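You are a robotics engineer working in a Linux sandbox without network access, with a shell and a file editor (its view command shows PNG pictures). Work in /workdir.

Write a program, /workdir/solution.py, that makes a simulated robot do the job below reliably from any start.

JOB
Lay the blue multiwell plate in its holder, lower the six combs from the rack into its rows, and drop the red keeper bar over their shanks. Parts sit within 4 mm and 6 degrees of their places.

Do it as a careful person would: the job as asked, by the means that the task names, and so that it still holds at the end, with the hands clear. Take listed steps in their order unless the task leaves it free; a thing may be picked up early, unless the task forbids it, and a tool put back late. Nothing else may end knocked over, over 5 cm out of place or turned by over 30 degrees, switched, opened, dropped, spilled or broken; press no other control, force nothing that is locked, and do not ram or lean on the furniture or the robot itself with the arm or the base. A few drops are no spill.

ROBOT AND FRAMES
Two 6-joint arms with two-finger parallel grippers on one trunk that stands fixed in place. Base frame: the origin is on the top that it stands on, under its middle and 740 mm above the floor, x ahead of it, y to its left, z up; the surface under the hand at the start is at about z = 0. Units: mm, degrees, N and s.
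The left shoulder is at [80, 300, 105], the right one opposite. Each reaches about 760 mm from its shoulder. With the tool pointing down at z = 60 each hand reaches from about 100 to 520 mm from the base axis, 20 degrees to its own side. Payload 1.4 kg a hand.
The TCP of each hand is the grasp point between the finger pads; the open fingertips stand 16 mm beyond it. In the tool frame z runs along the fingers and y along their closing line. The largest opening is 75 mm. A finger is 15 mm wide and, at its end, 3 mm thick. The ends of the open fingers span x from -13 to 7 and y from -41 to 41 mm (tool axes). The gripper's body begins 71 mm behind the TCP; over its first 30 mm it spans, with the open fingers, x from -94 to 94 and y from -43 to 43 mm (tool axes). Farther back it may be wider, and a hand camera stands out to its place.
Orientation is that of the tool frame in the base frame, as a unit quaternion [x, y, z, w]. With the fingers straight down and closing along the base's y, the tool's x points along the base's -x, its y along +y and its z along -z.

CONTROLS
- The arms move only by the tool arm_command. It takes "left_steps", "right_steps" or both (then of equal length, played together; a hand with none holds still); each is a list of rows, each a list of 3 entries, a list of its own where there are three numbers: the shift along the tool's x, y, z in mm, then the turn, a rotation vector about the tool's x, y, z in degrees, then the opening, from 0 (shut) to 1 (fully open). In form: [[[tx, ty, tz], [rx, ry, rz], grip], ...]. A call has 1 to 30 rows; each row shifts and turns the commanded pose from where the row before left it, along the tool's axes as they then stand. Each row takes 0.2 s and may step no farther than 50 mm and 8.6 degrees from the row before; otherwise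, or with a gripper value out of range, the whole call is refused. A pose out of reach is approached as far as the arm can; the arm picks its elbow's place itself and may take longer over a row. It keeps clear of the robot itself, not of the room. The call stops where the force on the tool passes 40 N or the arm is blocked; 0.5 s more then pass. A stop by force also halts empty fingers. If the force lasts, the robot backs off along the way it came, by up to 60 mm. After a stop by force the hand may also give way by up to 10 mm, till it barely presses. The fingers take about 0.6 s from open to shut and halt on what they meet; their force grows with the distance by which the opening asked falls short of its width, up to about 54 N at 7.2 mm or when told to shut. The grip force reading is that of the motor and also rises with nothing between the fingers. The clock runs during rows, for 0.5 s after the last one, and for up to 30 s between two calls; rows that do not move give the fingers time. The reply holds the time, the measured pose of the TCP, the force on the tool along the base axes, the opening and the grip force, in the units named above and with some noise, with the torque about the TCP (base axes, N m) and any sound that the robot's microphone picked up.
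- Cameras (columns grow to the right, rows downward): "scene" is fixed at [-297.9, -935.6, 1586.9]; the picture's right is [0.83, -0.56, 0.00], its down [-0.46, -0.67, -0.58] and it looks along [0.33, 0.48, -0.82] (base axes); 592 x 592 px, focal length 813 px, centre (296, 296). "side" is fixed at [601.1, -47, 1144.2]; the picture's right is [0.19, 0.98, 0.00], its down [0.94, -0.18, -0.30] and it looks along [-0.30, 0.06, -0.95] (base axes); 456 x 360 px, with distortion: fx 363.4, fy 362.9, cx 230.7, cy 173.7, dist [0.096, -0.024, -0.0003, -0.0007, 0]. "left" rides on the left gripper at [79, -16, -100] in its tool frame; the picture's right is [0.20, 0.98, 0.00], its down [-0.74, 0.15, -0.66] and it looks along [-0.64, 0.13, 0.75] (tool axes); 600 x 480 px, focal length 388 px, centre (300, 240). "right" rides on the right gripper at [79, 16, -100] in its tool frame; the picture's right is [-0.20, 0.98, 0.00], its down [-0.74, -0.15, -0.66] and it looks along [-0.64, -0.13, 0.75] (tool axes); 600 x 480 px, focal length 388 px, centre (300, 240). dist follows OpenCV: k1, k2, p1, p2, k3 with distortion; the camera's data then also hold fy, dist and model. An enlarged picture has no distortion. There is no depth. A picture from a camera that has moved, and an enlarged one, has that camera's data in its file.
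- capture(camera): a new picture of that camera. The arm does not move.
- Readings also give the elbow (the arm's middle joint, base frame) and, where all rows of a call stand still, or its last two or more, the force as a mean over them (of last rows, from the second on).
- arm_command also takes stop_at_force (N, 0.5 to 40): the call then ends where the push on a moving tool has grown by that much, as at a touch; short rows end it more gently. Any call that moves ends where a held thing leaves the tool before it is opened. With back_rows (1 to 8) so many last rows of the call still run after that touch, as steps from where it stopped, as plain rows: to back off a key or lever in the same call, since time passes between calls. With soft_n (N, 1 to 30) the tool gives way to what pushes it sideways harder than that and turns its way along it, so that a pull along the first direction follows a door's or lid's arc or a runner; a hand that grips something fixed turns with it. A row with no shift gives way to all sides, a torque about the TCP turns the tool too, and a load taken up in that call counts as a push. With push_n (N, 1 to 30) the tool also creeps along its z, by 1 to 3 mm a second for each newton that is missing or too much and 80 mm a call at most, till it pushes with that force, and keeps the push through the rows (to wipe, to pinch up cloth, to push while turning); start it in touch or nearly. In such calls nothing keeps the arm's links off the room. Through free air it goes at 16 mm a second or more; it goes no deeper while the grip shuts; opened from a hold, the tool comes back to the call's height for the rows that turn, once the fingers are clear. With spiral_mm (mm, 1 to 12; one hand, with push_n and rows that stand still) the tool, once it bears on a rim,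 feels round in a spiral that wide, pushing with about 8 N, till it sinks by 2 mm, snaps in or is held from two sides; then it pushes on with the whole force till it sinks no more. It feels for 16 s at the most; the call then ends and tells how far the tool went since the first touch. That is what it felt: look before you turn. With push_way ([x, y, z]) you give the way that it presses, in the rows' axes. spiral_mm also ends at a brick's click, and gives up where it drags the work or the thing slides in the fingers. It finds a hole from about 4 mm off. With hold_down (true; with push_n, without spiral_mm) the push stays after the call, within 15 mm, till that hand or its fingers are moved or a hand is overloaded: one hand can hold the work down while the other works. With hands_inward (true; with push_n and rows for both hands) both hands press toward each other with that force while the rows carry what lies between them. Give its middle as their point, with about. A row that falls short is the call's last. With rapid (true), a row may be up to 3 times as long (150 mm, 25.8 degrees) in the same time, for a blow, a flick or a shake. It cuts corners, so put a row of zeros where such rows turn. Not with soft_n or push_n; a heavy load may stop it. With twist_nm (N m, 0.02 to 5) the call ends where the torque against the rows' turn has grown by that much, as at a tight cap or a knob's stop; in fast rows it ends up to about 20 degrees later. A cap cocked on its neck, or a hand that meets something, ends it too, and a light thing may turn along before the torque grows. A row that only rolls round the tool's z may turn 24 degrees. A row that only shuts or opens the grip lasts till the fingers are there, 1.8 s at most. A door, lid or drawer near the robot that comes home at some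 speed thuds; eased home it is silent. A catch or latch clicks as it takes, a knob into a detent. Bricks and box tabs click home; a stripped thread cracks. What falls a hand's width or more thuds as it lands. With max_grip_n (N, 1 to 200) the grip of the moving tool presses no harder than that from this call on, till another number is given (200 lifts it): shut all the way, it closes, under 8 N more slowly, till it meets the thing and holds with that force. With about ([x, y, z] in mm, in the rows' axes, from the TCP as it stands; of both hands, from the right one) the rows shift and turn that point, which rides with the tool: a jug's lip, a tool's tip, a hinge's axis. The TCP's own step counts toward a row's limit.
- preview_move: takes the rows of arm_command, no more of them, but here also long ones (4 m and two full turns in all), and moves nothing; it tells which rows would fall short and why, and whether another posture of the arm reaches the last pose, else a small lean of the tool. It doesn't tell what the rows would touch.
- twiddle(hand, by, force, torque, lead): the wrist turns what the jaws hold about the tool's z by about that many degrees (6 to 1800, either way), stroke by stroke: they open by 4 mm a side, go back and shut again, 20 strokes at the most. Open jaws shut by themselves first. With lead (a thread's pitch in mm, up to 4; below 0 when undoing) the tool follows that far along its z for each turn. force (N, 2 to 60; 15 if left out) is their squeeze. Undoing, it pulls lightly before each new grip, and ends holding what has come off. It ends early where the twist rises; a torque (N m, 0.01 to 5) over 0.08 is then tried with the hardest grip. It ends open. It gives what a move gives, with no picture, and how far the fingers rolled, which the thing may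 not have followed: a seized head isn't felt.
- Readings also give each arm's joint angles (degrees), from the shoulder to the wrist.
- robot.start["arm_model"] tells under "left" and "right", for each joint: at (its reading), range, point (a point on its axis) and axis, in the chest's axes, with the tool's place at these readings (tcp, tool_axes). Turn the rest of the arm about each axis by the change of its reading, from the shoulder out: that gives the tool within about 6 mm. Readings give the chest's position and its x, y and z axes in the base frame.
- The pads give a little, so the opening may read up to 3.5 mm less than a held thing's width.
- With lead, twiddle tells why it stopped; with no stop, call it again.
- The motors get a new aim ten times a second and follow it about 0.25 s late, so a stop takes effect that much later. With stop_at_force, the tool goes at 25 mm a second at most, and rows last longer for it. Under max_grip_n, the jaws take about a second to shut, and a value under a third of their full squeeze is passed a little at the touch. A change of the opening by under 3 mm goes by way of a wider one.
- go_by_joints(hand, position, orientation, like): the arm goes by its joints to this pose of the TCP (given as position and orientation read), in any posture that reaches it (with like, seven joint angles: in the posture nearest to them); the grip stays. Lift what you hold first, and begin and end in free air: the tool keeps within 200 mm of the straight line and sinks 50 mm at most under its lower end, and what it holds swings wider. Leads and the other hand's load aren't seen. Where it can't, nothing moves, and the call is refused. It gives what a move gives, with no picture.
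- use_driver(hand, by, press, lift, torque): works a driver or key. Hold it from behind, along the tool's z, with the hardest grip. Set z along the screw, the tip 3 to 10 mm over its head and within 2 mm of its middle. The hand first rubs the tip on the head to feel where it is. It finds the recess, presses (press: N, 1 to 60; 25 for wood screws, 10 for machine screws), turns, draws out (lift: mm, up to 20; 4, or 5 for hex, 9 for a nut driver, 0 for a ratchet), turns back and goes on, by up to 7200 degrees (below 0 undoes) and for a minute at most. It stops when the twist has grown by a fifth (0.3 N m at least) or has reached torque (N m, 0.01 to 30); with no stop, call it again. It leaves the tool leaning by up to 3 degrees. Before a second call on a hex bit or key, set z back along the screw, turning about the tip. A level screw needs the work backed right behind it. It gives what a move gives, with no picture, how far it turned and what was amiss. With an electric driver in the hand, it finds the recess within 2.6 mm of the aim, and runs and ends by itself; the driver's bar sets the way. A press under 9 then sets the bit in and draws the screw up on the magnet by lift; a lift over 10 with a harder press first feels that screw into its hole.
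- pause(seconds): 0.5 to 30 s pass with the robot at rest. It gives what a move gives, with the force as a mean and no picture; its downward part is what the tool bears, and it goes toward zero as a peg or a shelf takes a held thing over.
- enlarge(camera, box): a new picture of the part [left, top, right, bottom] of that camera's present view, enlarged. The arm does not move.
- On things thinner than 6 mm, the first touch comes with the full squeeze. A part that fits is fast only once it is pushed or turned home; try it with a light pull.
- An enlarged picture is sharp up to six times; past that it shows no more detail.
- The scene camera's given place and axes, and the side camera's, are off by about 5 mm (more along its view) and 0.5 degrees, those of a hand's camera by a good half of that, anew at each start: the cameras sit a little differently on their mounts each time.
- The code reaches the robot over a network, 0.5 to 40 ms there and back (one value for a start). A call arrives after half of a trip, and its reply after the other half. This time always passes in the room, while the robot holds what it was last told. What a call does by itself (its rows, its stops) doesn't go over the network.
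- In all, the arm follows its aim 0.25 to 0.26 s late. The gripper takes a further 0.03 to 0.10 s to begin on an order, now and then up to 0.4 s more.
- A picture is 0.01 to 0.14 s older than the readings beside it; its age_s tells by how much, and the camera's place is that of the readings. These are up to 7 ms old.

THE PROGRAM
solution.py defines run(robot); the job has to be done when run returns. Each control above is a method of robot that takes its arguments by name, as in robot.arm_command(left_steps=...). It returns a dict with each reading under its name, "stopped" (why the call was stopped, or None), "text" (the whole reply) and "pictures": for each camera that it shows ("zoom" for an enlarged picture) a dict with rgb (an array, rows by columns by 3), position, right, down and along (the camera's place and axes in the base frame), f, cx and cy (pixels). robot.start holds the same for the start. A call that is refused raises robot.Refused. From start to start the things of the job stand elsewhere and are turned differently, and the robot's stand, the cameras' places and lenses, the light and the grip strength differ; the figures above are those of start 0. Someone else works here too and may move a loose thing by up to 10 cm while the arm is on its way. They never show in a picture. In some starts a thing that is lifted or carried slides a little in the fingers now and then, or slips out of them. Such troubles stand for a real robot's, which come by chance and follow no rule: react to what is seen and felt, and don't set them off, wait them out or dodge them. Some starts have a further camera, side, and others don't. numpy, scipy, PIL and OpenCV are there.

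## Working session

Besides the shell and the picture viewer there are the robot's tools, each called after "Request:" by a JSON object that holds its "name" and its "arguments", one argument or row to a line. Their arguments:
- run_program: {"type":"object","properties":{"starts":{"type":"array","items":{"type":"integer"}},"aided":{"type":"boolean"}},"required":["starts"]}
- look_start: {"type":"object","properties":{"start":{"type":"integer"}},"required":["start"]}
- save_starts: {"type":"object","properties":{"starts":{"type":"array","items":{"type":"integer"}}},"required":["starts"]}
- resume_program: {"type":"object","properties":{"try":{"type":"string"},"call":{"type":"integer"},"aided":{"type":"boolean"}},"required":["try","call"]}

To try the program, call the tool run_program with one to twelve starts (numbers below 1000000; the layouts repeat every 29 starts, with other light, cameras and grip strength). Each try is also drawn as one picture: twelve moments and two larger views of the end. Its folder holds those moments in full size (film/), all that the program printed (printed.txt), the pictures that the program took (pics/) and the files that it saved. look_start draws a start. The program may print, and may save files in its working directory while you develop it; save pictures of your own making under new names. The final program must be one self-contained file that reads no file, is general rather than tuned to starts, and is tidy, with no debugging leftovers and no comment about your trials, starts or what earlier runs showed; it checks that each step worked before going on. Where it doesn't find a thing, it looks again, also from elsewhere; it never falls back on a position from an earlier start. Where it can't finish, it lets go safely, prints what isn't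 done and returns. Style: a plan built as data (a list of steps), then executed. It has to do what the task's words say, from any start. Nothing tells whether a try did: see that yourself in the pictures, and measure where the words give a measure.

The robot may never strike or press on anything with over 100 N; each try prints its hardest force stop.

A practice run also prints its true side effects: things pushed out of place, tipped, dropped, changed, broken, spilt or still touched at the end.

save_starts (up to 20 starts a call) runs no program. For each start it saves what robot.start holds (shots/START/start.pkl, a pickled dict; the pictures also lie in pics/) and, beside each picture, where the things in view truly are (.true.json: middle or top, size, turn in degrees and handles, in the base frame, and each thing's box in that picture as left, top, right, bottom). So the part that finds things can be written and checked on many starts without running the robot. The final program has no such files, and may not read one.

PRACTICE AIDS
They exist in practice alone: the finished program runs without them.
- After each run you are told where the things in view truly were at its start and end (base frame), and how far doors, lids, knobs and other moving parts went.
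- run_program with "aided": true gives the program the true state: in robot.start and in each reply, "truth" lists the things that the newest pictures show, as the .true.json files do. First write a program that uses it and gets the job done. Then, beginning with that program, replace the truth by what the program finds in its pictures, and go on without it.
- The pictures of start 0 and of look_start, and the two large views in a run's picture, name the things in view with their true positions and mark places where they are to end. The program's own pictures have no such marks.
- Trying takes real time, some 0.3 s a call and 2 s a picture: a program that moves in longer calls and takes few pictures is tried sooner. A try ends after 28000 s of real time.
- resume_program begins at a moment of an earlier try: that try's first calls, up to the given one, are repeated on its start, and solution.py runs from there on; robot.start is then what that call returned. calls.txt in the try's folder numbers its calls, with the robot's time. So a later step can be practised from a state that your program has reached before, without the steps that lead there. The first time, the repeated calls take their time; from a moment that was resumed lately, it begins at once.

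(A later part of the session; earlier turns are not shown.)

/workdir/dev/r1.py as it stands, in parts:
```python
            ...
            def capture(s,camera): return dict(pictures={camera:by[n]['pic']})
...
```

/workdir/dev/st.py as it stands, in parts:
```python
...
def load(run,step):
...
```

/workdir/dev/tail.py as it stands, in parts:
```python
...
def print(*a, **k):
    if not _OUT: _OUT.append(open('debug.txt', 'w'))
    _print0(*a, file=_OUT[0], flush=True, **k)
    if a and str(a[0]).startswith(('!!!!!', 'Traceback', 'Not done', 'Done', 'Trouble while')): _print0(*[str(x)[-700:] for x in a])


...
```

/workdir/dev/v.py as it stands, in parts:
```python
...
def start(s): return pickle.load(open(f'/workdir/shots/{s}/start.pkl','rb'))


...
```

View /tmp/r213.png

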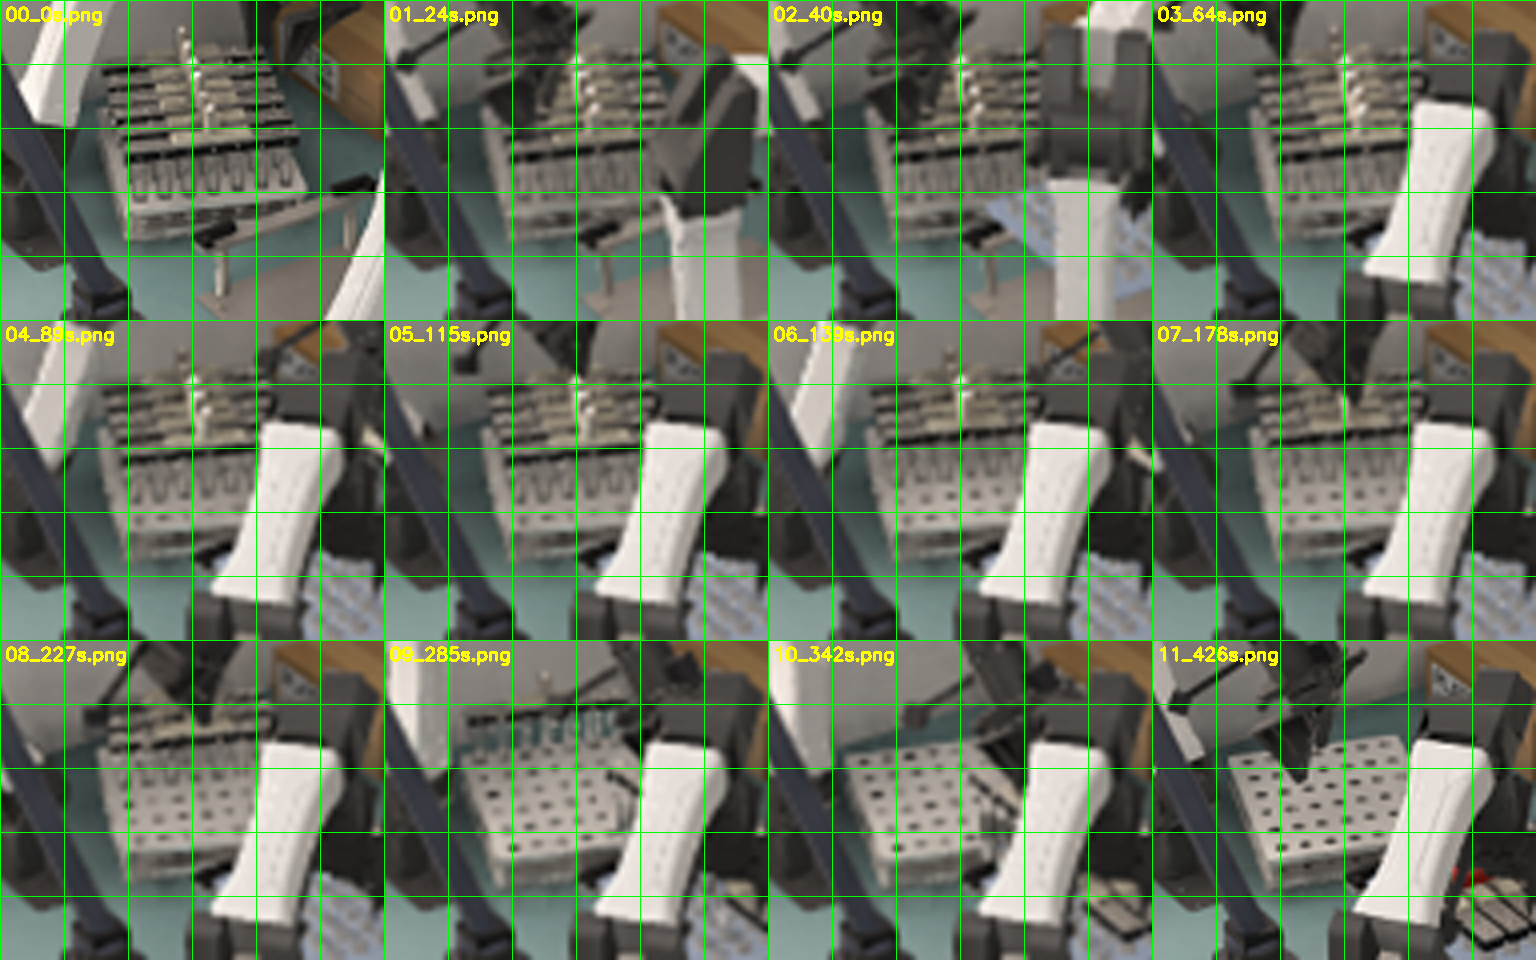

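View /tmp/l213.png

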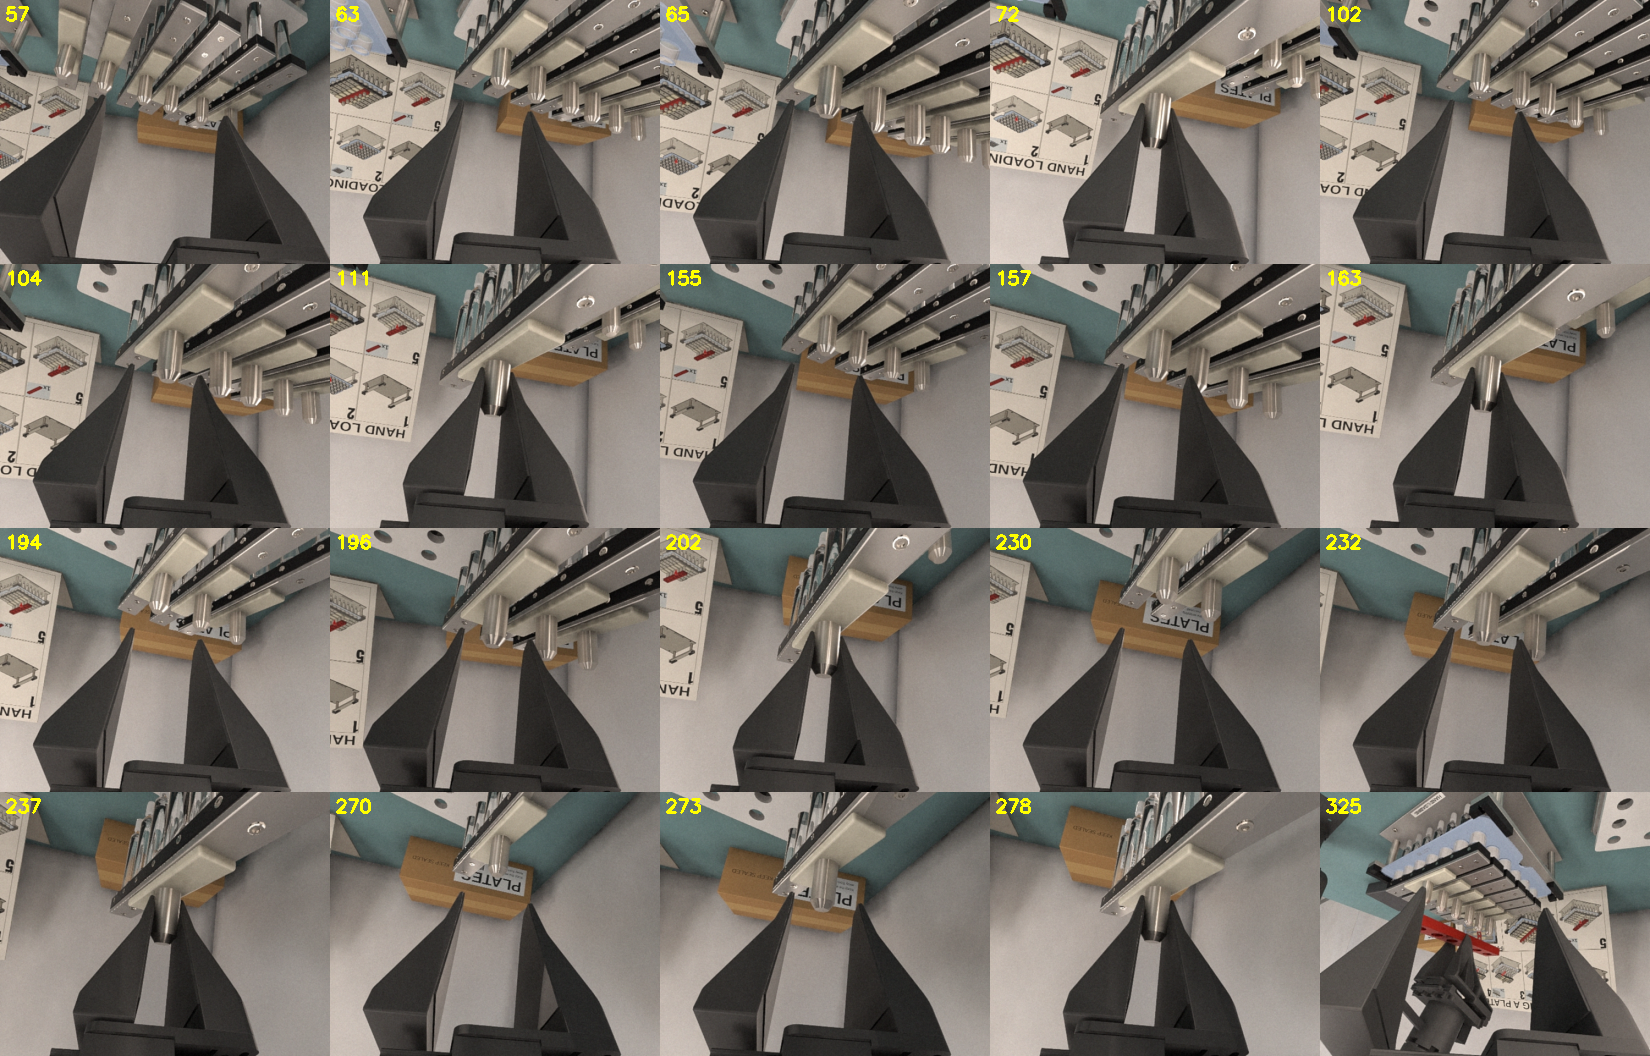

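```bash
cd /workdir && sed -n 165,212p runs/026_start213/calls.txt; cat dev/tail.py; cat runs/026_start213/pics/202_left.json; python - <<'E'
import cv2,numpy as np
ims=[]
for n in (194,196,202,163):
    c=cv2.imread(f'/workdir/runs/026_start213/pics/{n:03d}_left.png')
    cv2.putText(c,str(n),(5,20),0,.6,(0,255,255),2); ims.append(c)
cv2.imwrite('/tmp/l213.png',np.vstack([np.hstack(ims[i:i+2]) for i in range(0,4,2)]))
E
```

```text
165 220.7 s capture
166 223.3 s arm_command
167 223.3 s capture
168 225.1 s arm_command
169 226.5 s arm_command
170 228.0 s arm_command
171 230.8 s arm_command
172 230.8 s capture
173 239.2 s arm_command
174 239.2 s capture
175 239.3 s capture
176 239.5 s enlarge
177 244.3 s arm_command
178 245.2 s arm_command
179 246.1 s arm_command
180 246.1 s capture
181 246.3 s capture
182 246.4 s enlarge
183 251.5 s arm_command
184 253.3 s arm_command
185 255.0 s arm_command
186 256.1 s arm_command
187 256.1 s capture
188 256.2 s enlarge
189 257.3 s arm_command
190 258.8 s arm_command
191 260.6 s arm_command
192 260.6 s capture
193 260.7 s enlarge
194 262.5 s arm_command
195 267.4 s arm_command
196 268.6 s arm_command
197 268.6 s capture
198 270.9 s arm_command
199 270.9 s capture
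200 272.6 s arm_command
201 274.0 s arm_command
202 275.5 s arm_command
203 278.0 s arm_command
204 278.0 s capture
205 285.4 s arm_command
206 285.4 s capture
207 285.6 s capture
208 285.7 s enlarge
209 290.7 s arm_command
210 291.6 s arm_command
211 292.5 s arm_command
212 293.4 s arm_command


# ================================================================ development harness
import pickle as _pk, time as _time, os as _os, traceback as _tb, glob as _glob
np.set_printoptions(suppress=True, precision=1, linewidth=200)
_LOG = []


def tilt_of(T):
    return np.degrees(np.arccos(np.clip(T[2, 2], -1, 1)))


def wrap(angle, period=360.0):
    return (angle + period / 2) % period - period / 2

_print0 = print
_OUT = []


def print(*a, **k):
    if not _OUT: _OUT.append(open('debug.txt', 'w'))
    _print0(*a, file=_OUT[0], flush=True, **k)
    if a and str(a[0]).startswith(('!!!!!', 'Traceback', 'Not done', 'Done', 'Trouble while')): _print0(*[str(x)[-700:] for x in a])


_N = [0]
_TRUTH = {}


def _draw(view, bodies, label):
    im = view.rgb[:, :, ::-1].copy()
    im[view.free == 0, 0] = np.minimum(im[view.free == 0, 0].astype(int) + 40, 255)
    for b in bodies:
        p, t, n, s = view.match(b, 2)
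        if not len(p):
            continue
        px = view.project(apply(b.T, p))
        e = np.abs(((t - px) * n).sum(1))
        for q, ok in zip(px, (s > .2) & (e < 1.2)):
            cv2.circle(im, tuple(np.round(q * 8).astype(int).tolist()), 8, (0, 200, 0) if ok else (255, 0, 255), -1, cv2.LINE_AA, 3)
    cv2.putText(im, label, (4, im.shape[0] - 8), 0, .55, (0, 255, 255), 2)
    return im


def _fmt(T):
    r = turn_of(level(0, 0, 0, -yaw_of(T)) @ T)
    return f"[{T[0,3]:.1f} {T[1,3]:.1f} {T[2,3]:.1f} | {r[0]:.1f} {r[1]:.1f} {yaw_of(T):.1f}]"


class _Robot:
    def __init__(self, robot):
        self._r, self.start, self.Refused = robot, robot.start, robot.Refused

    def __getattr__(self, name):
        def call(**k):
            r = getattr(self._r, name)(**k)
            _N[0] += 1
            slim = {a: b for a, b in r.items() if a != 'pictures'}
            slim['pictures'] = {c: {a: b for a, b in p.items() if a != 'rgb'} for c, p in r['pictures'].items()}
            for c, p in r['pictures'].items():
                p['tag'] = f"{_N[0]:03d}_{c}"
            _LOG.append(dict(n=_N[0], name=name, args=k, reply=slim))
            if r.get('truth'):
                _TRUTH['now'] = r['truth']
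            return r
        return call


_adjust0, _seek0, _send0, _learn0 = adjust, seek, Arm.send, Arm.learn
_DEPTH = [0]


def adjust(sights, slack, *a, **k):
    before = {i: i.T for i in slack}
    fits = _adjust0(sights, slack, *a, **k)
    if not _DEPTH[0] and sights[0][1].name == 'fingers':
        print(f'{fits[0].share:.2f}', end=' ')
    elif not _DEPTH[0]:
        for v in dict.fromkeys(v for v, _ in sights):
            tag = v.picture.get('tag', 'start')
            bs = [b for w, b in sights if w is v]
            if bs[0].name in ('fingers', 'stray comb'):
                tag += 'F'
            cv2.imwrite(f'o_{tag}.jpg', _draw(v, bs, tag), [1, 90])
            print(f'   fit {tag}:', ', '.join(f'{b.name} {f.hits}/{f.share:.2f}' for (w, b), f in zip(sights, fits) if w is v),
                  '| cam', between(before[v], v.T) if v in slack else '')
        for b in slack:
            if isinstance(b, Body) and np.abs(between(before[b], b.T)).max() > 0.15:
                t = [x for x in _TRUTH.get('now', []) if b.name.split()[0] in x['name'] and 'case' not in x['name']]
                c = apply(b.T, (0, 0, {'c': 73, 'p': 9.5, 'k': 7, 'r': 23}.get(b.name[0], 0)))
                t = min(t, key=lambda x: norm(c - x['centre'])) if t else None
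                print(f'      {b.name} {_fmt(b.T)}', f"truth off {c - t['centre']} yaw {wrap(yaw_of(b.T) - t['yaw'] + 90 * (b.name[0] == 'k'), 180):.1f} tilt {t['tilt']}" if t else '')
    return fits


def seek(view, body, *a, **k):
    _DEPTH[0] += 1
    t0 = _time.time()
    T, fit = _seek0(view, body, *a, **k)
    _DEPTH[0] -= 1
    tag = view.picture.get('tag', 'start')
    print(f'   seek {body.name} in {tag}: {fit.hits}/{fit.share:.2f} {_fmt(T)} off {between(body.T, T)} {_time.time() - t0:.1f}s')
    cv2.imwrite(f'o_{tag}_s{body.name[0]}.jpg', _draw(view, [Body(body.name, body.shape, T)], tag + ' seek ' + body.name), [1, 90])
    return T, fit


def _send(self, commands, **k):
    try:
        _send0(self, commands, **k)
    finally:
        r = _LOG[-1]['reply']
        _LOG[-1]['arm'] = dict(side=self.side, aim=self.aim, q=self.q, cmd=self.solve(self.command, self.aim)[0], weight=self.weight,
                               trim=self.trim, error=self.error.copy())
        print(f"{_N[0]:3d} t={r['time_s']} {self.side[0]} at {self.true()[:3, 3]} miss {between(self.true(self.aim), self.true())} gap {self.gap} F {r[self.side + '_ft_force']} {r['stopped'] or ''} {'OUT OF REACH' if 'out of reach' in r['text'] else ''}",
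              *[l for l in r['text'].split('\n') if 'sound' in l or 'hear' in l])


def _learn(self, view):
    _learn0(self, view)
    _LOG[-1].setdefault('learn', []).append(dict(side=self.side, q=self.q, T=self.true(), weight=self.weight))
    print(f'      {self.side} error', self.error)


Arm.send, Arm.learn = _send, _learn


def _state(job):
    def pack(x):
        if isinstance(x, Body): return ('B', x.name)
        if isinstance(x, list) and x and isinstance(x[0], Body): return ('L', [b.name for b in x])
        return ('V', x)
    bodies = [job.holder, job.plate, job.rack, job.bar] + job.combs
    return dict(n=_N[0], T={b.name: b.T for b in bodies},
                arms={a.side: {k: pack(v) for k, v in a.__dict__.items() if k != 'robot'} for a in (job.left, job.right)},
                job={k: pack(v) for k, v in job.__dict__.items() if k not in ('robot', 'left', 'right')})


def _restore(job, st):
    bodies = {b.name: b for b in [job.holder, job.plate, job.rack, job.bar] + job.combs}
    un = lambda p: bodies[p[1]] if p[0] == 'B' else [bodies[n] for n in p[1]] if p[0] == 'L' else p[1]
    for n, T in st['T'].items(): bodies[n].T = T
    for a in (job.left, job.right): a.__dict__.update({k: un(v) for k, v in st['arms'][a.side].items()})
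    job.__dict__.update({k: un(v) for k, v in st['job'].items()})
    _N[0] = st['n']


_run0 = run


def run(robot):
    global PLAN
    r = _Robot(robot)
    first = 0
    if RESUME:
        r.start = _pk.load(open(f'/workdir/{RESUME[0]}/start.pkl', 'rb'))
        first = RESUME[1]
    _pk.dump(r.start, open('start.pkl', 'wb'))

    def wrapped(i, name, step):
        def go(job, *a):
            if i < first or i > LAST: return
            if RESUME and i == first and not _LOG: _restore(job, _pk.load(open(f'/workdir/{RESUME[0]}/state_{i}.pkl', 'rb')))
            if not _os.path.exists(f'state_{i}.pkl'): _pk.dump(_state(job), open(f'state_{i}.pkl', 'wb'))
            print(f'===== step {i} {name} (after call {_N[0]})')
            try:
                step(job, *a)
            except Trouble as e:
                print(f'!!!!! step {i} call {_N[0]}:', str(e).replace('; the commanded pose is now the measured one', '').split('hand): ')[-1])
                raise
            except Exception:
                print(_tb.format_exc())
                raise
            _pk.dump(_state(job), open(f'state_{i + 1}.pkl', 'wb'))
        return go
    plan0 = PLAN
    PLAN = [(s[0], wrapped(i, s[0], s[1]), *s[2:]) for i, s in enumerate(PLAN)]
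    try:
        _run0(r)
    except Trouble:
        pass
    except Exception:
        print(_tb.format_exc())
    finally:
        PLAN = plan0
        _pk.dump(_LOG, open('log.pkl', 'wb'))
{"position": [165.4, 280.1, 283.2], "right": [-0.154, 0.9797, -0.1285], "down": [0.2194, 0.1607, 0.9623], "along": [0.9635, 0.12, -0.2397], "f": 387.7, "cx": 300.0, "cy": 240.0, "age_s": 0.037}
```

View /tmp/l213.png

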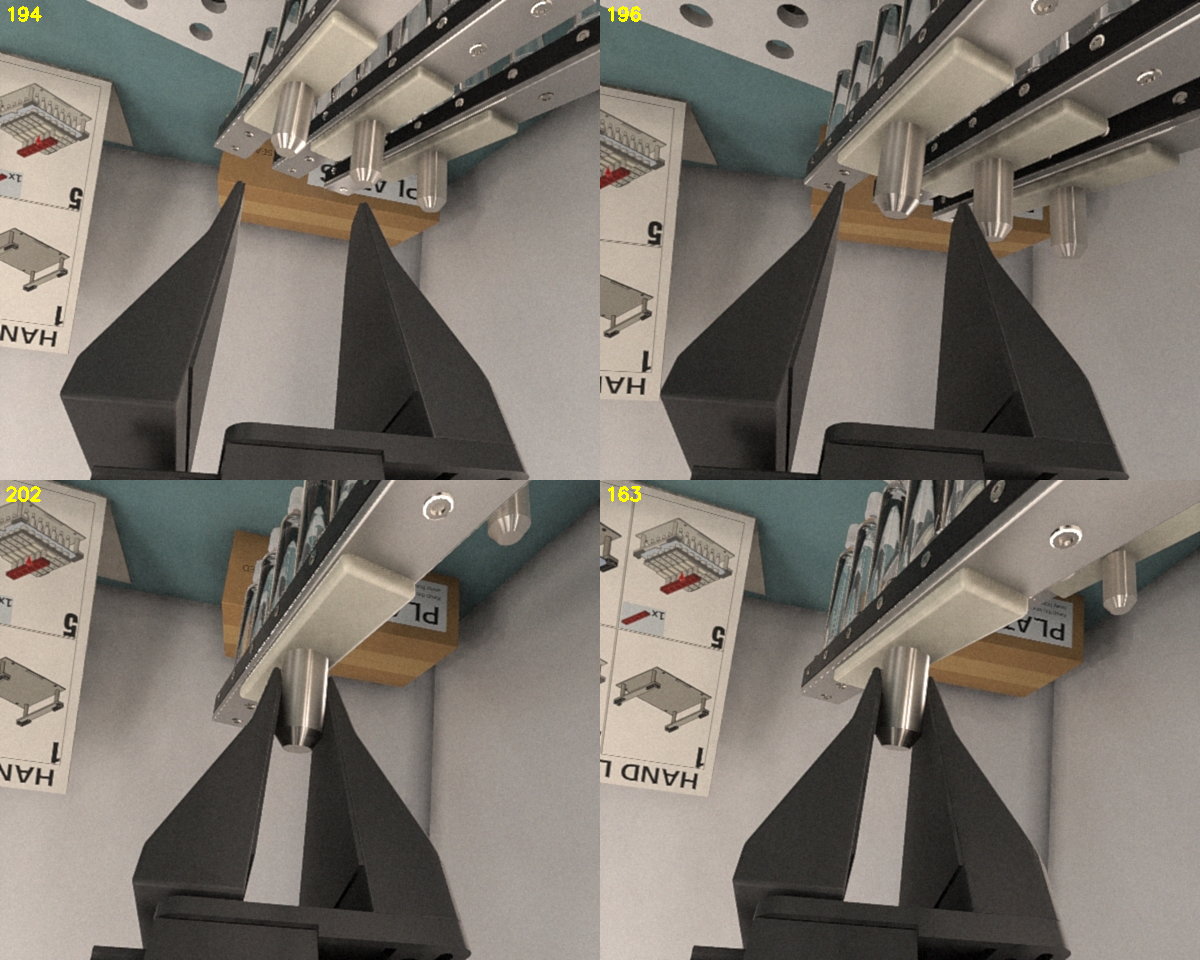

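```bash
cd /workdir && cp solution.py v/solution026.py && cat > solution.py <<'E'
def run(robot):
    s = robot.start
    print(s["text"][:700])
    for cam in ("scene", "left"):
        r = robot.capture(camera=cam)
        for t in r.get("truth", []):
            if "rack" in t["name"] or "comb" in t["name"]:
                print(cam, t["name"], t["centre"], t["yaw"], t["tilt"])
E
```

```text
(no output)
```

Request:
{"name": "resume_program", "arguments": {
  "try": "runs/026_start213",
  "call": 170,
  "aided": true
}}

```text
start 213: the program ran to its end; ended at 228 s after 2 calls; force stops 0; side effects: load comb is still touched; picture: runs/027_start213/film.png
truly, at the start (base frame, mm): blue multiwell plate middle [301.0, -364.0, 44.0], turned -102.0 degrees; slim pipette comb middle [243.0, 178.0, 81.0], turned -22.0 degrees; slim pipette comb middle [260.0, 216.0, 81.0], turned -22.0 degrees; slim pipette comb middle [274.0, 256.0, 81.0], turned -22.0 degrees; slim pipette comb middle [288.0, 291.0, 81.0], turned -22.0 degrees; slim pipette comb middle [305.0, 331.0, 81.0], turned -22.0 degrees; slim pipette comb middle [322.0, 372.0, 81.0], turned -22.0 degrees; keeper bar middle [333.0, -550.0, 7.0], turned -48.0 degrees; rest block middle [301.0, -364.0, 17.0], turned -102.0 degrees; six-row rack middle [282.0, 273.0, 23.0], turned -22.0 degrees; plate case middle [588.0, 353.0, 43.0], turned -92.0 degrees; leaflet middle [553.0, -111.0, 142.0], turned -97.0 degrees; tube case middle [588.0, -497.0, 43.0], turned -89.0 degrees
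truly, at the end (base frame, mm): blue multiwell plate middle [259.0, -73.0, 86.0], turned -90.0 degrees; slim pipette comb middle [335.0, -73.0, 79.0], turned -89.0 degrees; slim pipette comb middle [305.0, -74.0, 79.0], turned -90.0 degrees; slim pipette comb middle [275.0, -73.0, 79.0], turned -90.0 degrees; slim pipette comb middle [289.0, 291.0, 81.0], turned -22.0 degrees; slim pipette comb middle [305.0, 331.0, 81.0], turned -22.0 degrees; slim pipette comb middle [322.0, 373.0, 81.0], turned -22.0 degrees; keeper bar middle [333.0, -550.0, 7.0], turned -48.0 degrees; six-row rack middle [282.0, 273.0, 23.0], turned -22.0 degrees; rest block middle [301.0, -364.0, 17.0], turned -102.0 degrees; plate case middle [588.0, 353.0, 43.0], turned -92.0 degrees; leaflet middle [553.0, -111.0, 142.0], turned -97.0 degrees
time_s: 228.0
left_position: [287.6, 289.4, 142.6]
left_orientation: [0.012, 0.951, 0.012, 0.31]
left_ft_force: [-0.1, -0.4, 1.3]
left_mean force: [0.27, -0.54, 1.01]
left_ft_torque: [-0.15, 0.1, -0.08]
left_finger_gap: 15.2
left_finger_force: 49.8
left_joint angles: [5.0, -33.8, 0.0, 128.9, 49.0, 93.8, 2.3]
left_elbow: [-67.1, 310.9, 324.1]
right_position: [130.9, -224.4, 208.3]
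right_orientation: [-0.385, 0.878, 0.114, 0.258]
right_ft_force: [-0.1, 0.0, 0.0]
right_mean force: [-0.17, 0.4, 0.19]
right_ft_torque: [-0.02, -0.02, -0.03]
right_finger_gap: 75.0
right_finger_force: 0.0
right_joint angles: [46.1, -50.5, 0.0, 114.6, 83.1, 89.2, -1.0]
right_elbow: [-67.1, -432.8, 273.0]
left joints 
scene slim pipette comb [335.0, -73.0, 79.0] -89.0 0
scene slim pipette comb [305.0, -74.0, 79.0] -90.0 0
scene slim pipette comb [275.0, -73.0, 79.0] -90.0 0
scene slim pipette comb [289.0, 291.0, 81.0] -22.0 2
scene slim pipette comb [305.0, 331.0, 81.0] -22.0 0
scene slim pipette comb [322.0, 373.0, 81.0] -22.0 2
scene six-row rack [282.0, 273.0, 23.0] -22.0 0
left slim pipette comb [335.0, -73.0, 79.0] -89.0 0
left slim pipette comb [305.0, -74.0, 79.0] -90.0 0
left slim pipette comb [275.0, -73.0, 79.0] -90.0 0
left slim pipette comb [289.0, 291.0, 81.0] -22.0 2
left slim pipette comb [305.0, 331.0, 81.0] -22.0 0
left slim pipette comb [322.0, 373.0, 81.0] -22.0 2
left six-row rack [282.0, 273.0, 23.0] -22.0 0
```

Request:
{"name": "resume_program", "arguments": {
  "try": "runs/026_start213",
  "call": 171,
  "aided": true
}}

```text
start 213: the program ran to its end; ended at 231 s after 2 calls; force stops 0; side effects: none; picture: runs/028_start213/film.png
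truly, at the start (base frame, mm): blue multiwell plate middle [301.0, -364.0, 44.0], turned -102.0 degrees; slim pipette comb middle [243.0, 178.0, 81.0], turned -22.0 degrees; slim pipette comb middle [260.0, 216.0, 81.0], turned -22.0 degrees; slim pipette comb middle [274.0, 256.0, 81.0], turned -22.0 degrees; slim pipette comb middle [288.0, 291.0, 81.0], turned -22.0 degrees; slim pipette comb middle [305.0, 331.0, 81.0], turned -22.0 degrees; slim pipette comb middle [322.0, 372.0, 81.0], turned -22.0 degrees; keeper bar middle [333.0, -550.0, 7.0], turned -48.0 degrees; rest block middle [301.0, -364.0, 17.0], turned -102.0 degrees; six-row rack middle [282.0, 273.0, 23.0], turned -22.0 degrees; plate case middle [588.0, 353.0, 43.0], turned -92.0 degrees; leaflet middle [553.0, -111.0, 142.0], turned -97.0 degrees; tube case middle [588.0, -497.0, 43.0], turned -89.0 degrees
truly, at the end (base frame, mm): blue multiwell plate middle [259.0, -73.0, 86.0], turned -90.0 degrees; slim pipette comb middle [335.0, -73.0, 79.0], turned -89.0 degrees; slim pipette comb middle [305.0, -74.0, 79.0], turned -90.0 degrees; slim pipette comb middle [275.0, -73.0, 79.0], turned -90.0 degrees; slim pipette comb middle [291.0, 217.0, 57.0], turned -16.0 degrees; slim pipette comb middle [280.0, 332.0, 81.0], turned -19.0 degrees; slim pipette comb middle [294.0, 372.0, 81.0], turned -19.0 degrees; keeper bar middle [333.0, -550.0, 7.0], turned -48.0 degrees; six-row rack middle [260.0, 271.0, 23.0], turned -19.0 degrees; rest block middle [301.0, -364.0, 17.0], turned -102.0 degrees; plate case middle [588.0, 353.0, 43.0], turned -92.0 degrees; leaflet middle [553.0, -111.0, 142.0], turned -97.0 degrees
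time_s: 231.2
left_position: [294.7, 295.1, 254.0]
left_orientation: [0.004, 0.945, -0.005, 0.328]
left_ft_force: [0.1, -0.6, 0.0]
left_ft_torque: [0.0, -0.05, -0.02]
left_finger_gap: 0.0
left_finger_force: 38.0
left_joint angles: [1.0, -26.3, 0.0, 99.5, 68.5, 89.9, 0.5]
left_elbow: [-36.9, 301.9, 341.9]
right_position: [130.6, -224.6, 208.3]
right_orientation: [-0.385, 0.879, 0.114, 0.258]
right_ft_force: [0.9, -1.7, 0.9]
right_ft_torque: [0.0, -0.01, 0.0]
right_finger_gap: 75.0
right_finger_force: 0.1
right_joint angles: [46.1, -50.5, 0.0, 114.6, 83.1, 89.3, -1.0]
right_elbow: [-66.8, -431.9, 272.9]
left joints allow a turn about the tool's z of: [130.0, -130.0]
chest position: [0.1, 0.0, 
scene slim pipette comb [335.0, -73.0, 79.0] -89.0 0
scene slim pipette comb [305.0, -74.0, 79.0] -90.0 0
scene slim pipette comb [275.0, -73.0, 79.0] -90.0 0
scene slim pipette comb [291.0, 217.0, 57.0] -16.0 86
scene slim pipette comb [280.0, 332.0, 81.0] -19.0 2
scene slim pipette comb [294.0, 372.0, 81.0] -19.0 2
scene six-row rack [260.0, 271.0, 23.0] -19.0 0
left slim pipette comb [335.0, -73.0, 79.0] -89.0 0
left slim pipette comb [305.0, -74.0, 79.0] -90.0 0
left slim pipette comb [275.0, -73.0, 79.0] -90.0 0
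left slim pipette comb [291.0, 217.0, 57.0] -16.0 86
left slim pipette comb [280.0, 332.0, 81.0] -19.0 2
left slim pipette comb [294.0, 372.0, 81.0] -19.0 2
left six-row rack [260.0, 271.0, 23.0] -19.0 0
```

```bash
cd /workdir && cp v/solution026.py solution.py && cat > dev/k1.py <<'E'
import pickle,glob,numpy as np
tot=0
for f in sorted(glob.glob('/workdir/runs/0*/log.pkl')):
    try: L=pickle.load(open(f,'rb'))
    except Exception as e: continue
    last=None; ev=[]
    for e in L:
        for t in e['reply'].get('truth') or []:
            if 'rack' in t['name']:
                c=np.r_[t['centre'][:2],t['yaw']]
                if last is not None and np.abs(c-last).max()>1.5: ev.append((e['n'],(c-last).tolist(),t['tilt']))
                last=c
    if last is not None and len(L)>200: tot+=1
    if ev: print(f.split('/')[-2],len(L),ev)
print(tot)
E
python dev/k1.py; grep -l "left the tool\|slipped" runs/*/debug.txt runs/*/printed.txt | tr '\n' ' '
```

```text
runs/013_start10/debug.txt runs/014_start0/debug.txt runs/014_start11/debug.txt runs/014_start2/debug.txt runs/015_start12/debug.txt runs/015_start13/debug.txt runs/015_start17/debug.txt runs/015_start4/debug.txt runs/015_start8/debug.txt runs/017_start41/debug.txt runs/018_start45/debug.txt runs/018_start64/debug.txt runs/018_start66/debug.txt runs/019_start70/debug.txt runs/019_start77/debug.txt runs/019_start89/debug.txt runs/022_start53/debug.txt runs/025_start79/debug.txt runs/013_start10/printed.txt runs/014_start0/printed.txt runs/014_start11/printed.txt runs/014_start2/printed.txt runs/015_start12/printed.txt runs/015_start13/printed.txt runs/015_start17/printed.txt runs/015_start4/printed.txt runs/015_start8/printed.txt runs/017_start41/printed.txt runs/018_start45/printed.txt runs/018_start64/printed.txt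 runs/018_start66/printed.txt runs/019_start70/printed.txt runs/019_start77/printed.txt runs/019_start89/printed.txt runs/020_start21/printed.txt runs/020_start24/printed.txt runs/020_start25/printed.txt runs/020_start27/printed.txt runs/022_start53/printed.txt runs/025_start79/printed.txt runs/026_start203/printed.txt Traceback (most recent call last):
  File "/workdir/dev/k1.py", line 8, in <module>
    for t in e['reply'].get('truth') or []:
             ~^^^^^^^^^
KeyError: 'reply'
```

View /workdir/runs/028_start213/film.png

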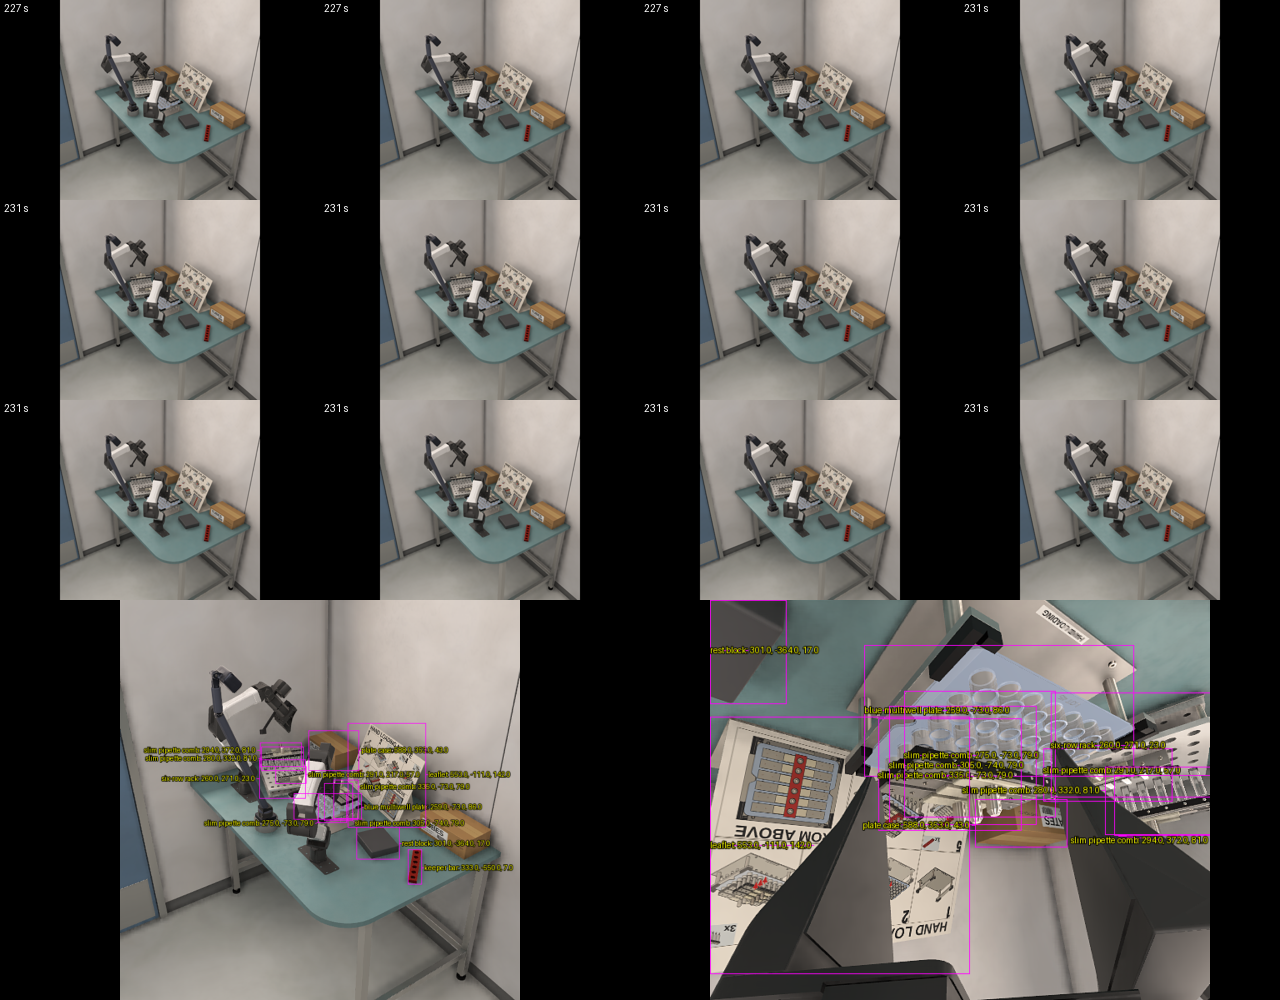

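```bash
cd /workdir && sed -i "s/for t in e\['reply'\].get('truth') or \[\]:/for t in e.get('reply',{}).get('truth') or []:/" dev/k1.py && python dev/k1.py; for f in runs/01[789]*/printed.txt runs/02*/printed.txt; do grep -H "left the tool\|slipped" $f | cut -c1-170; done; diff runs/026_start213/calls.txt runs/028_start213/calls.txt | head -20
```

```text
016_start32 111 [(2, [-50.0, -65.0, -16.0], 0)]
85
runs/017_start41/printed.txt:!!!!! step 2 call 22: the held thing left the tool
runs/017_start41/printed.txt:!!!!! step 3 call 83: the held thing left the tool
runs/018_start45/printed.txt:!!!!! step 3 call 56: the held thing left the tool
runs/018_start45/printed.txt:!!!!! step 7 call 233: the held thing left the tool
runs/018_start45/printed.txt:!!!!! step 9 call 337: the held thing left the tool
runs/018_start64/printed.txt:!!!!! step 2 call 22: the plate has slipped out of the fingers
runs/018_start64/printed.txt:Trouble while backing off: the left arm was stopped: stopped in row 2 (right hand): the held thing left the tool; the commanded pose is now t
runs/018_start64/printed.txt:!!!!! step 2 call 26: the plate has slipped out of the fingers
runs/018_start66/printed.txt:!!!!! step 3 call 79: the held thing left the tool
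runs/018_start66/printed.txt:!!!!! step 6 call 166: the held thing left the tool
runs/018_start66/printed.txt:!!!!! step 6 call 183: the held thing left the tool
runs/018_start66/printed.txt:!!!!! step 7 call 232: the held thing left the tool
runs/018_start66/printed.txt:!!!!! step 7 call 248: the held thing left the tool
runs/019_start70/printed.txt:!!!!! step 5 call 142: the held thing left the tool
runs/019_start77/printed.txt:!!!!! step 6 call 168: the held thing left the tool
runs/019_start89/printed.txt:!!!!! step 3 call 55: the held thing left the tool
runs/019_start89/printed.txt:!!!!! step 6 call 183: the held thing left the tool
runs/020_start21/printed.txt:Trouble: the left arm was stopped: stopped in row 8 (left hand): the held thing left the tool; the commanded pose is now the measured one
runs/020_start21/printed.txt:Trouble: the left arm was stopped: stopped in row 9 (left hand): the held thing left the tool; the commanded pose is now the measured one
runs/020_start24/printed.txt:Trouble: the right arm was stopped: stopped in row 10 (right hand): the held thing left the tool; the commanded pose is now the measured one
runs/020_start25/printed.txt:Trouble: the right arm was stopped: stopped in row 8 (right hand): the held thing left the tool; the commanded pose is now the measured one
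runs/020_start25/printed.txt:Trouble: the comb 2 has slipped out of the fingers
runs/020_start27/printed.txt:Trouble: the left arm was stopped: stopped in row 8 (left hand): the held thing left the tool; the commanded pose is now the measured one
runs/020_start27/printed.txt:Trouble: the left arm was stopped: stopped in row 8 (left hand): the held thing left the tool; the commanded pose is now the measured one
runs/020_start27/printed.txt:Trouble: the left arm was stopped: stopped in row 7 (left hand): the held thing left the tool; the commanded pose is now the measured one
runs/022_start53/printed.txt:!!!!! step 8 call 238: the held thing left the tool
runs/025_start79/printed.txt:!!!!! step 2 call 25: the held thing left the tool
runs/026_start203/printed.txt:Trouble: the left arm was stopped: stopped in row 9 (left hand): the held thing left the tool; the commanded pose is now the measured one
171,310c171,173
< 171 230.8 s arm_command
< 172 230.8 s capture
< 173 239.2 s arm_command
< 174 239.2 s capture
< 175 239.3 s capture
< 176 239.5 s enlarge
< 177 244.3 s arm_command
< 178 245.2 s arm_command
< 179 246.1 s arm_command
< 180 246.1 s capture
< 181 246.3 s capture
< 182 246.4 s enlarge
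< 183 251.5 s arm_command
< 184 253.3 s arm_command
< 185 255.0 s arm_command
< 186 256.1 s arm_command
< 187 256.1 s capture
< 188 256.2 s enlarge
< 189 257.3 s arm_command
```

```bash
cd /workdir && cat > solution.py <<'E'
import numpy as np
from scipy.spatial.transform import Rotation
def run(robot):
    R = Rotation.from_quat(robot.start["left_orientation"]).as_matrix()
    for i in range(10):
        r = robot.arm_command(left_steps=[[(R.T @ [0, 0, 8]).tolist(), [0, 0, 0], 0]])
        c = robot.capture(camera="scene")
        out = [(t["name"][:7], t["centre"], t["yaw"], t["tilt"]) for t in c["truth"] if "rack" in t["name"] or "comb" in t["name"] and 200 < t["centre"][1] < 312]
        print(r["left_position"], r["left_ft_force"], r["left_ft_torque"], r["left_finger_gap"], r["stopped"], out)
E
```

```text
(no output)
```

Request:
{"name": "resume_program", "arguments": {
  "try": "runs/026_start213",
  "call": 170,
  "aided": true
}}

```text
start 213: the program ran to its end; ended at 235 s after 20 calls; force stops 0; side effects: load comb is still touched; picture: runs/029_start213/film.png
truly, at the start (base frame, mm): blue multiwell plate middle [301.0, -364.0, 44.0], turned -102.0 degrees; slim pipette comb middle [243.0, 178.0, 81.0], turned -22.0 degrees; slim pipette comb middle [260.0, 216.0, 81.0], turned -22.0 degrees; slim pipette comb middle [274.0, 256.0, 81.0], turned -22.0 degrees; slim pipette comb middle [288.0, 291.0, 81.0], turned -22.0 degrees; slim pipette comb middle [305.0, 331.0, 81.0], turned -22.0 degrees; slim pipette comb middle [322.0, 372.0, 81.0], turned -22.0 degrees; keeper bar middle [333.0, -550.0, 7.0], turned -48.0 degrees; rest block middle [301.0, -364.0, 17.0], turned -102.0 degrees; six-row rack middle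 [282.0, 273.0, 23.0], turned -22.0 degrees; plate case middle [588.0, 353.0, 43.0], turned -92.0 degrees; leaflet middle [553.0, -111.0, 142.0], turned -97.0 degrees; tube case middle [588.0, -497.0, 43.0], turned -89.0 degrees
truly, at the end (base frame, mm): blue multiwell plate middle [259.0, -73.0, 86.0], turned -90.0 degrees; slim pipette comb middle [335.0, -73.0, 79.0], turned -89.0 degrees; slim pipette comb middle [305.0, -74.0, 79.0], turned -90.0 degrees; slim pipette comb middle [275.0, -73.0, 79.0], turned -90.0 degrees; slim pipette comb middle [287.0, 292.0, 153.0], turned -19.0 degrees; slim pipette comb middle [278.0, 333.0, 81.0], turned -20.0 degrees; slim pipette comb middle [292.0, 372.0, 81.0], turned -20.0 degrees; keeper bar middle [333.0, -550.0, 7.0], turned -48.0 degrees; six-row rack middle [255.0, 272.0, 23.0], turned -20.0 degrees; rest block middle [301.0, -364.0, 17.0], turned -102.0 degrees; plate case middle [588.0, 353.0, 43.0], turned -92.0 degrees; leaflet middle [553.0, -111.0, 142.0], turned -97.0 degrees
[287.7, 288.4, 142.7] [-1.1, 1.1, -5.7] [-0.22, -0.19, -0.02] 15.2 None [('slim pi', [289.0, 291.0, 81.0], -22.0, 2), ('six-row', [282.0, 273.0, 23.0], -22.0, 0)]
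[287.6, 288.7, 143.1] [2.5, 0.5, -10.9] [-0.3, -0.24, -0.05] 15.2 None [('slim pi', [288.0, 291.0, 81.0], -22.0, 2), ('six-row', [282.0, 273.0, 23.0], -22.0, 0)]
[283.3, 289.4, 147.2] [3.0, 2.3, -14.6] [-0.45, -0.29, -0.04] 15.3 None [('slim pi', [286.0, 291.0, 85.0], -22.0, 3), ('six-row', [281.0, 273.0, 23.0], -22.0, 0)]
[279.0, 289.3, 147.6] [2.4, 0.4, -16.0] [-0.14, -0.17, 0.09] 15.2 None [('slim pi', [281.0, 291.0, 85.0], -21.0, 3), ('six-row', [277.0, 272.0, 23.0], -21.0, 0)]
[272.9, 289.1, 148.1] [2.3, 1.1, -17.4] [-0.07, -0.23, 0.08] 15.2 None [('slim pi', [275.0, 291.0, 85.0], -21.0, 3), ('six-row', [271.0, 272.0, 23.0], -21.0, 0)]
[266.0, 289.0, 148.7] [1.4, 0.5, -21.4] [-0.07, -0.13, 0.07] 15.2 None [('slim pi', [268.0, 291.0, 85.0], -21.0, 3), ('six-row', [263.0, 272.0, 23.0], -21.0, 0)]
[260.8, 289.8, 162.0] [-0.8, 1.4, -6.3] [-0.22, 0.27, -0.08] 15.3 None [('slim pi', [262.0, 292.0, 99.0], -19.0, 3), ('six-row', [255.0, 272.0, 23.0], -20.0, 0)]
[274.1, 290.2, 195.2] [0.2, 0.1, -2.7] [-0.03, 0.08, -0.02] 15.2 None [('slim pi', [279.0, 292.0, 133.0], -19.0, 6), ('six-row', [255.0, 272.0, 23.0], -20.0, 0)]
[281.1, 290.4, 206.3] [-2.2, -0.7, -6.1] [-0.02, -0.01, 0.03] 15.2 None [('slim pi', [288.0, 292.0, 144.0], -19.0, 7), ('six-row', [255.0, 272.0, 23.0], -20.0, 0)]
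[280.7, 289.7, 214.8] [0.1, 0.1, -4.2] [0.02, -0.05, -0.02] 15.2 None [('slim pi', [287.0, 292.0, 153.0], -19.0, 7), ('six-row', [255.0, 272.0, 23.0], -20.0, 0)]
```

```bash
cd /workdir && cat > solution.py <<'E'
import numpy as np
from scipy.spatial.transform import Rotation
def run(robot):
    R = Rotation.from_quat(robot.start["left_orientation"]).as_matrix()
    across, along = np.array([.375, .927, 0]), np.array([.927, -.375, 0])
    for i in range(7):
        d = np.array([0, 0, 8.0]) + (i == 0) * 4.6 * across
        w = (i == 0) * -2.0 * along
        r = robot.arm_command(left_steps=[[(R.T @ d).tolist(), (R.T @ w).tolist(), 0]])
        R = R @ Rotation.from_rotvec(R.T @ w, degrees=True).as_matrix()
        c = robot.capture(camera="scene")
        out = [(t["name"][:7], t["centre"], t["yaw"], t["tilt"]) for t in c["truth"] if "rack" in t["name"] or "comb" in t["name"] and 200 < t["centre"][1] < 312]
        print(r["left_position"], r["left_ft_force"], r["left_ft_torque"], r["left_finger_gap"], r["stopped"], out)
E
```

```text
(no output)
```

Request:
{"name": "resume_program", "arguments": {
  "try": "runs/026_start213",
  "call": 170,
  "aided": true
}}

```text
start 213: the program ran to its end; ended at 233 s after 14 calls; force stops 0; side effects: load comb is still touched; picture: runs/030_start213/film.png
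truly, at the start (base frame, mm): blue multiwell plate middle [301.0, -364.0, 44.0], turned -102.0 degrees; slim pipette comb middle [243.0, 178.0, 81.0], turned -22.0 degrees; slim pipette comb middle [260.0, 216.0, 81.0], turned -22.0 degrees; slim pipette comb middle [274.0, 256.0, 81.0], turned -22.0 degrees; slim pipette comb middle [288.0, 291.0, 81.0], turned -22.0 degrees; slim pipette comb middle [305.0, 331.0, 81.0], turned -22.0 degrees; slim pipette comb middle [322.0, 372.0, 81.0], turned -22.0 degrees; keeper bar middle [333.0, -550.0, 7.0], turned -48.0 degrees; rest block middle [301.0, -364.0, 17.0], turned -102.0 degrees; six-row rack middle [282.0, 273.0, 23.0], turned -22.0 degrees; plate case middle [588.0, 353.0, 43.0], turned -92.0 degrees; leaflet middle [553.0, -111.0, 142.0], turned -97.0 degrees; tube case middle [588.0, -497.0, 43.0], turned -89.0 degrees
truly, at the end (base frame, mm): blue multiwell plate middle [259.0, -73.0, 86.0], turned -90.0 degrees; slim pipette comb middle [335.0, -73.0, 79.0], turned -89.0 degrees; slim pipette comb middle [305.0, -74.0, 79.0], turned -90.0 degrees; slim pipette comb middle [275.0, -73.0, 79.0], turned -90.0 degrees; slim pipette comb middle [281.0, 293.0, 127.0], turned -21.0 degrees; slim pipette comb middle [305.0, 331.0, 81.0], turned -22.0 degrees; slim pipette comb middle [322.0, 373.0, 81.0], turned -22.0 degrees; keeper bar middle [333.0, -550.0, 7.0], turned -48.0 degrees; six-row rack middle [282.0, 273.0, 23.0], turned -22.0 degrees; rest block middle [301.0, -364.0, 17.0], turned -102.0 degrees; plate case middle [588.0, 353.0, 43.0], turned -92.0 degrees; leaflet middle [553.0, -111.0, 142.0], turned -97.0 degrees
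[289.1, 292.4, 145.1] [-3.0, -1.2, -6.0] [-0.02, -0.33, 0.02] 15.1 None [('slim pi', [289.0, 292.0, 83.0], -22.0, 0), ('six-row', [282.0, 273.0, 23.0], -22.0, 0)]
[288.9, 292.8, 153.6] [0.8, -1.2, -4.1] [0.03, -0.13, 0.0] 15.1 None [('slim pi', [289.0, 292.0, 92.0], -22.0, 0), ('six-row', [282.0, 273.0, 23.0], -22.0, 0)]
[286.9, 292.7, 160.3] [-0.8, -0.6, -3.5] [-0.02, -0.1, 0.01] 15.1 None [('slim pi', [286.0, 292.0, 99.0], -22.0, 1), ('six-row', [282.0, 273.0, 23.0], -22.0, 0)]
[286.4, 292.7, 168.5] [-0.7, -0.9, -2.8] [-0.06, -0.09, -0.02] 15.1 None [('slim pi', [286.0, 292.0, 107.0], -21.0, 1), ('six-row', [282.0, 273.0, 23.0], -22.0, 0)]
[287.0, 292.6, 175.5] [-0.7, -0.9, -5.2] [-0.06, -0.12, 0.0] 15.1 None [('slim pi', [286.0, 292.0, 113.0], -21.0, 1), ('six-row', [282.0, 273.0, 23.0], -22.0, 0)]
[284.1, 293.0, 182.5] [-1.5, 0.3, -5.0] [-0.04, -0.05, 0.02] 15.1 None [('slim pi', [283.0, 292.0, 121.0], -21.0, 1), ('six-row', [282.0, 273.0, 23.0], -22.0, 0)]
[282.6, 293.9, 189.0] [-1.1, -0.2, -3.9] [-0.01, -0.05, 0.02] 15.1 None [('slim pi', [281.0, 293.0, 127.0], -21.0, 2), ('six-row', [282.0, 273.0, 23.0], -22.0, 0)]
```

```bash
cd /workdir && sed -i 's/\* 4.6 \* across/* -3.0 * across/; s/\* -2.0 \* along/* 1.0 * along/' solution.py
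```

```text
(no output)
```

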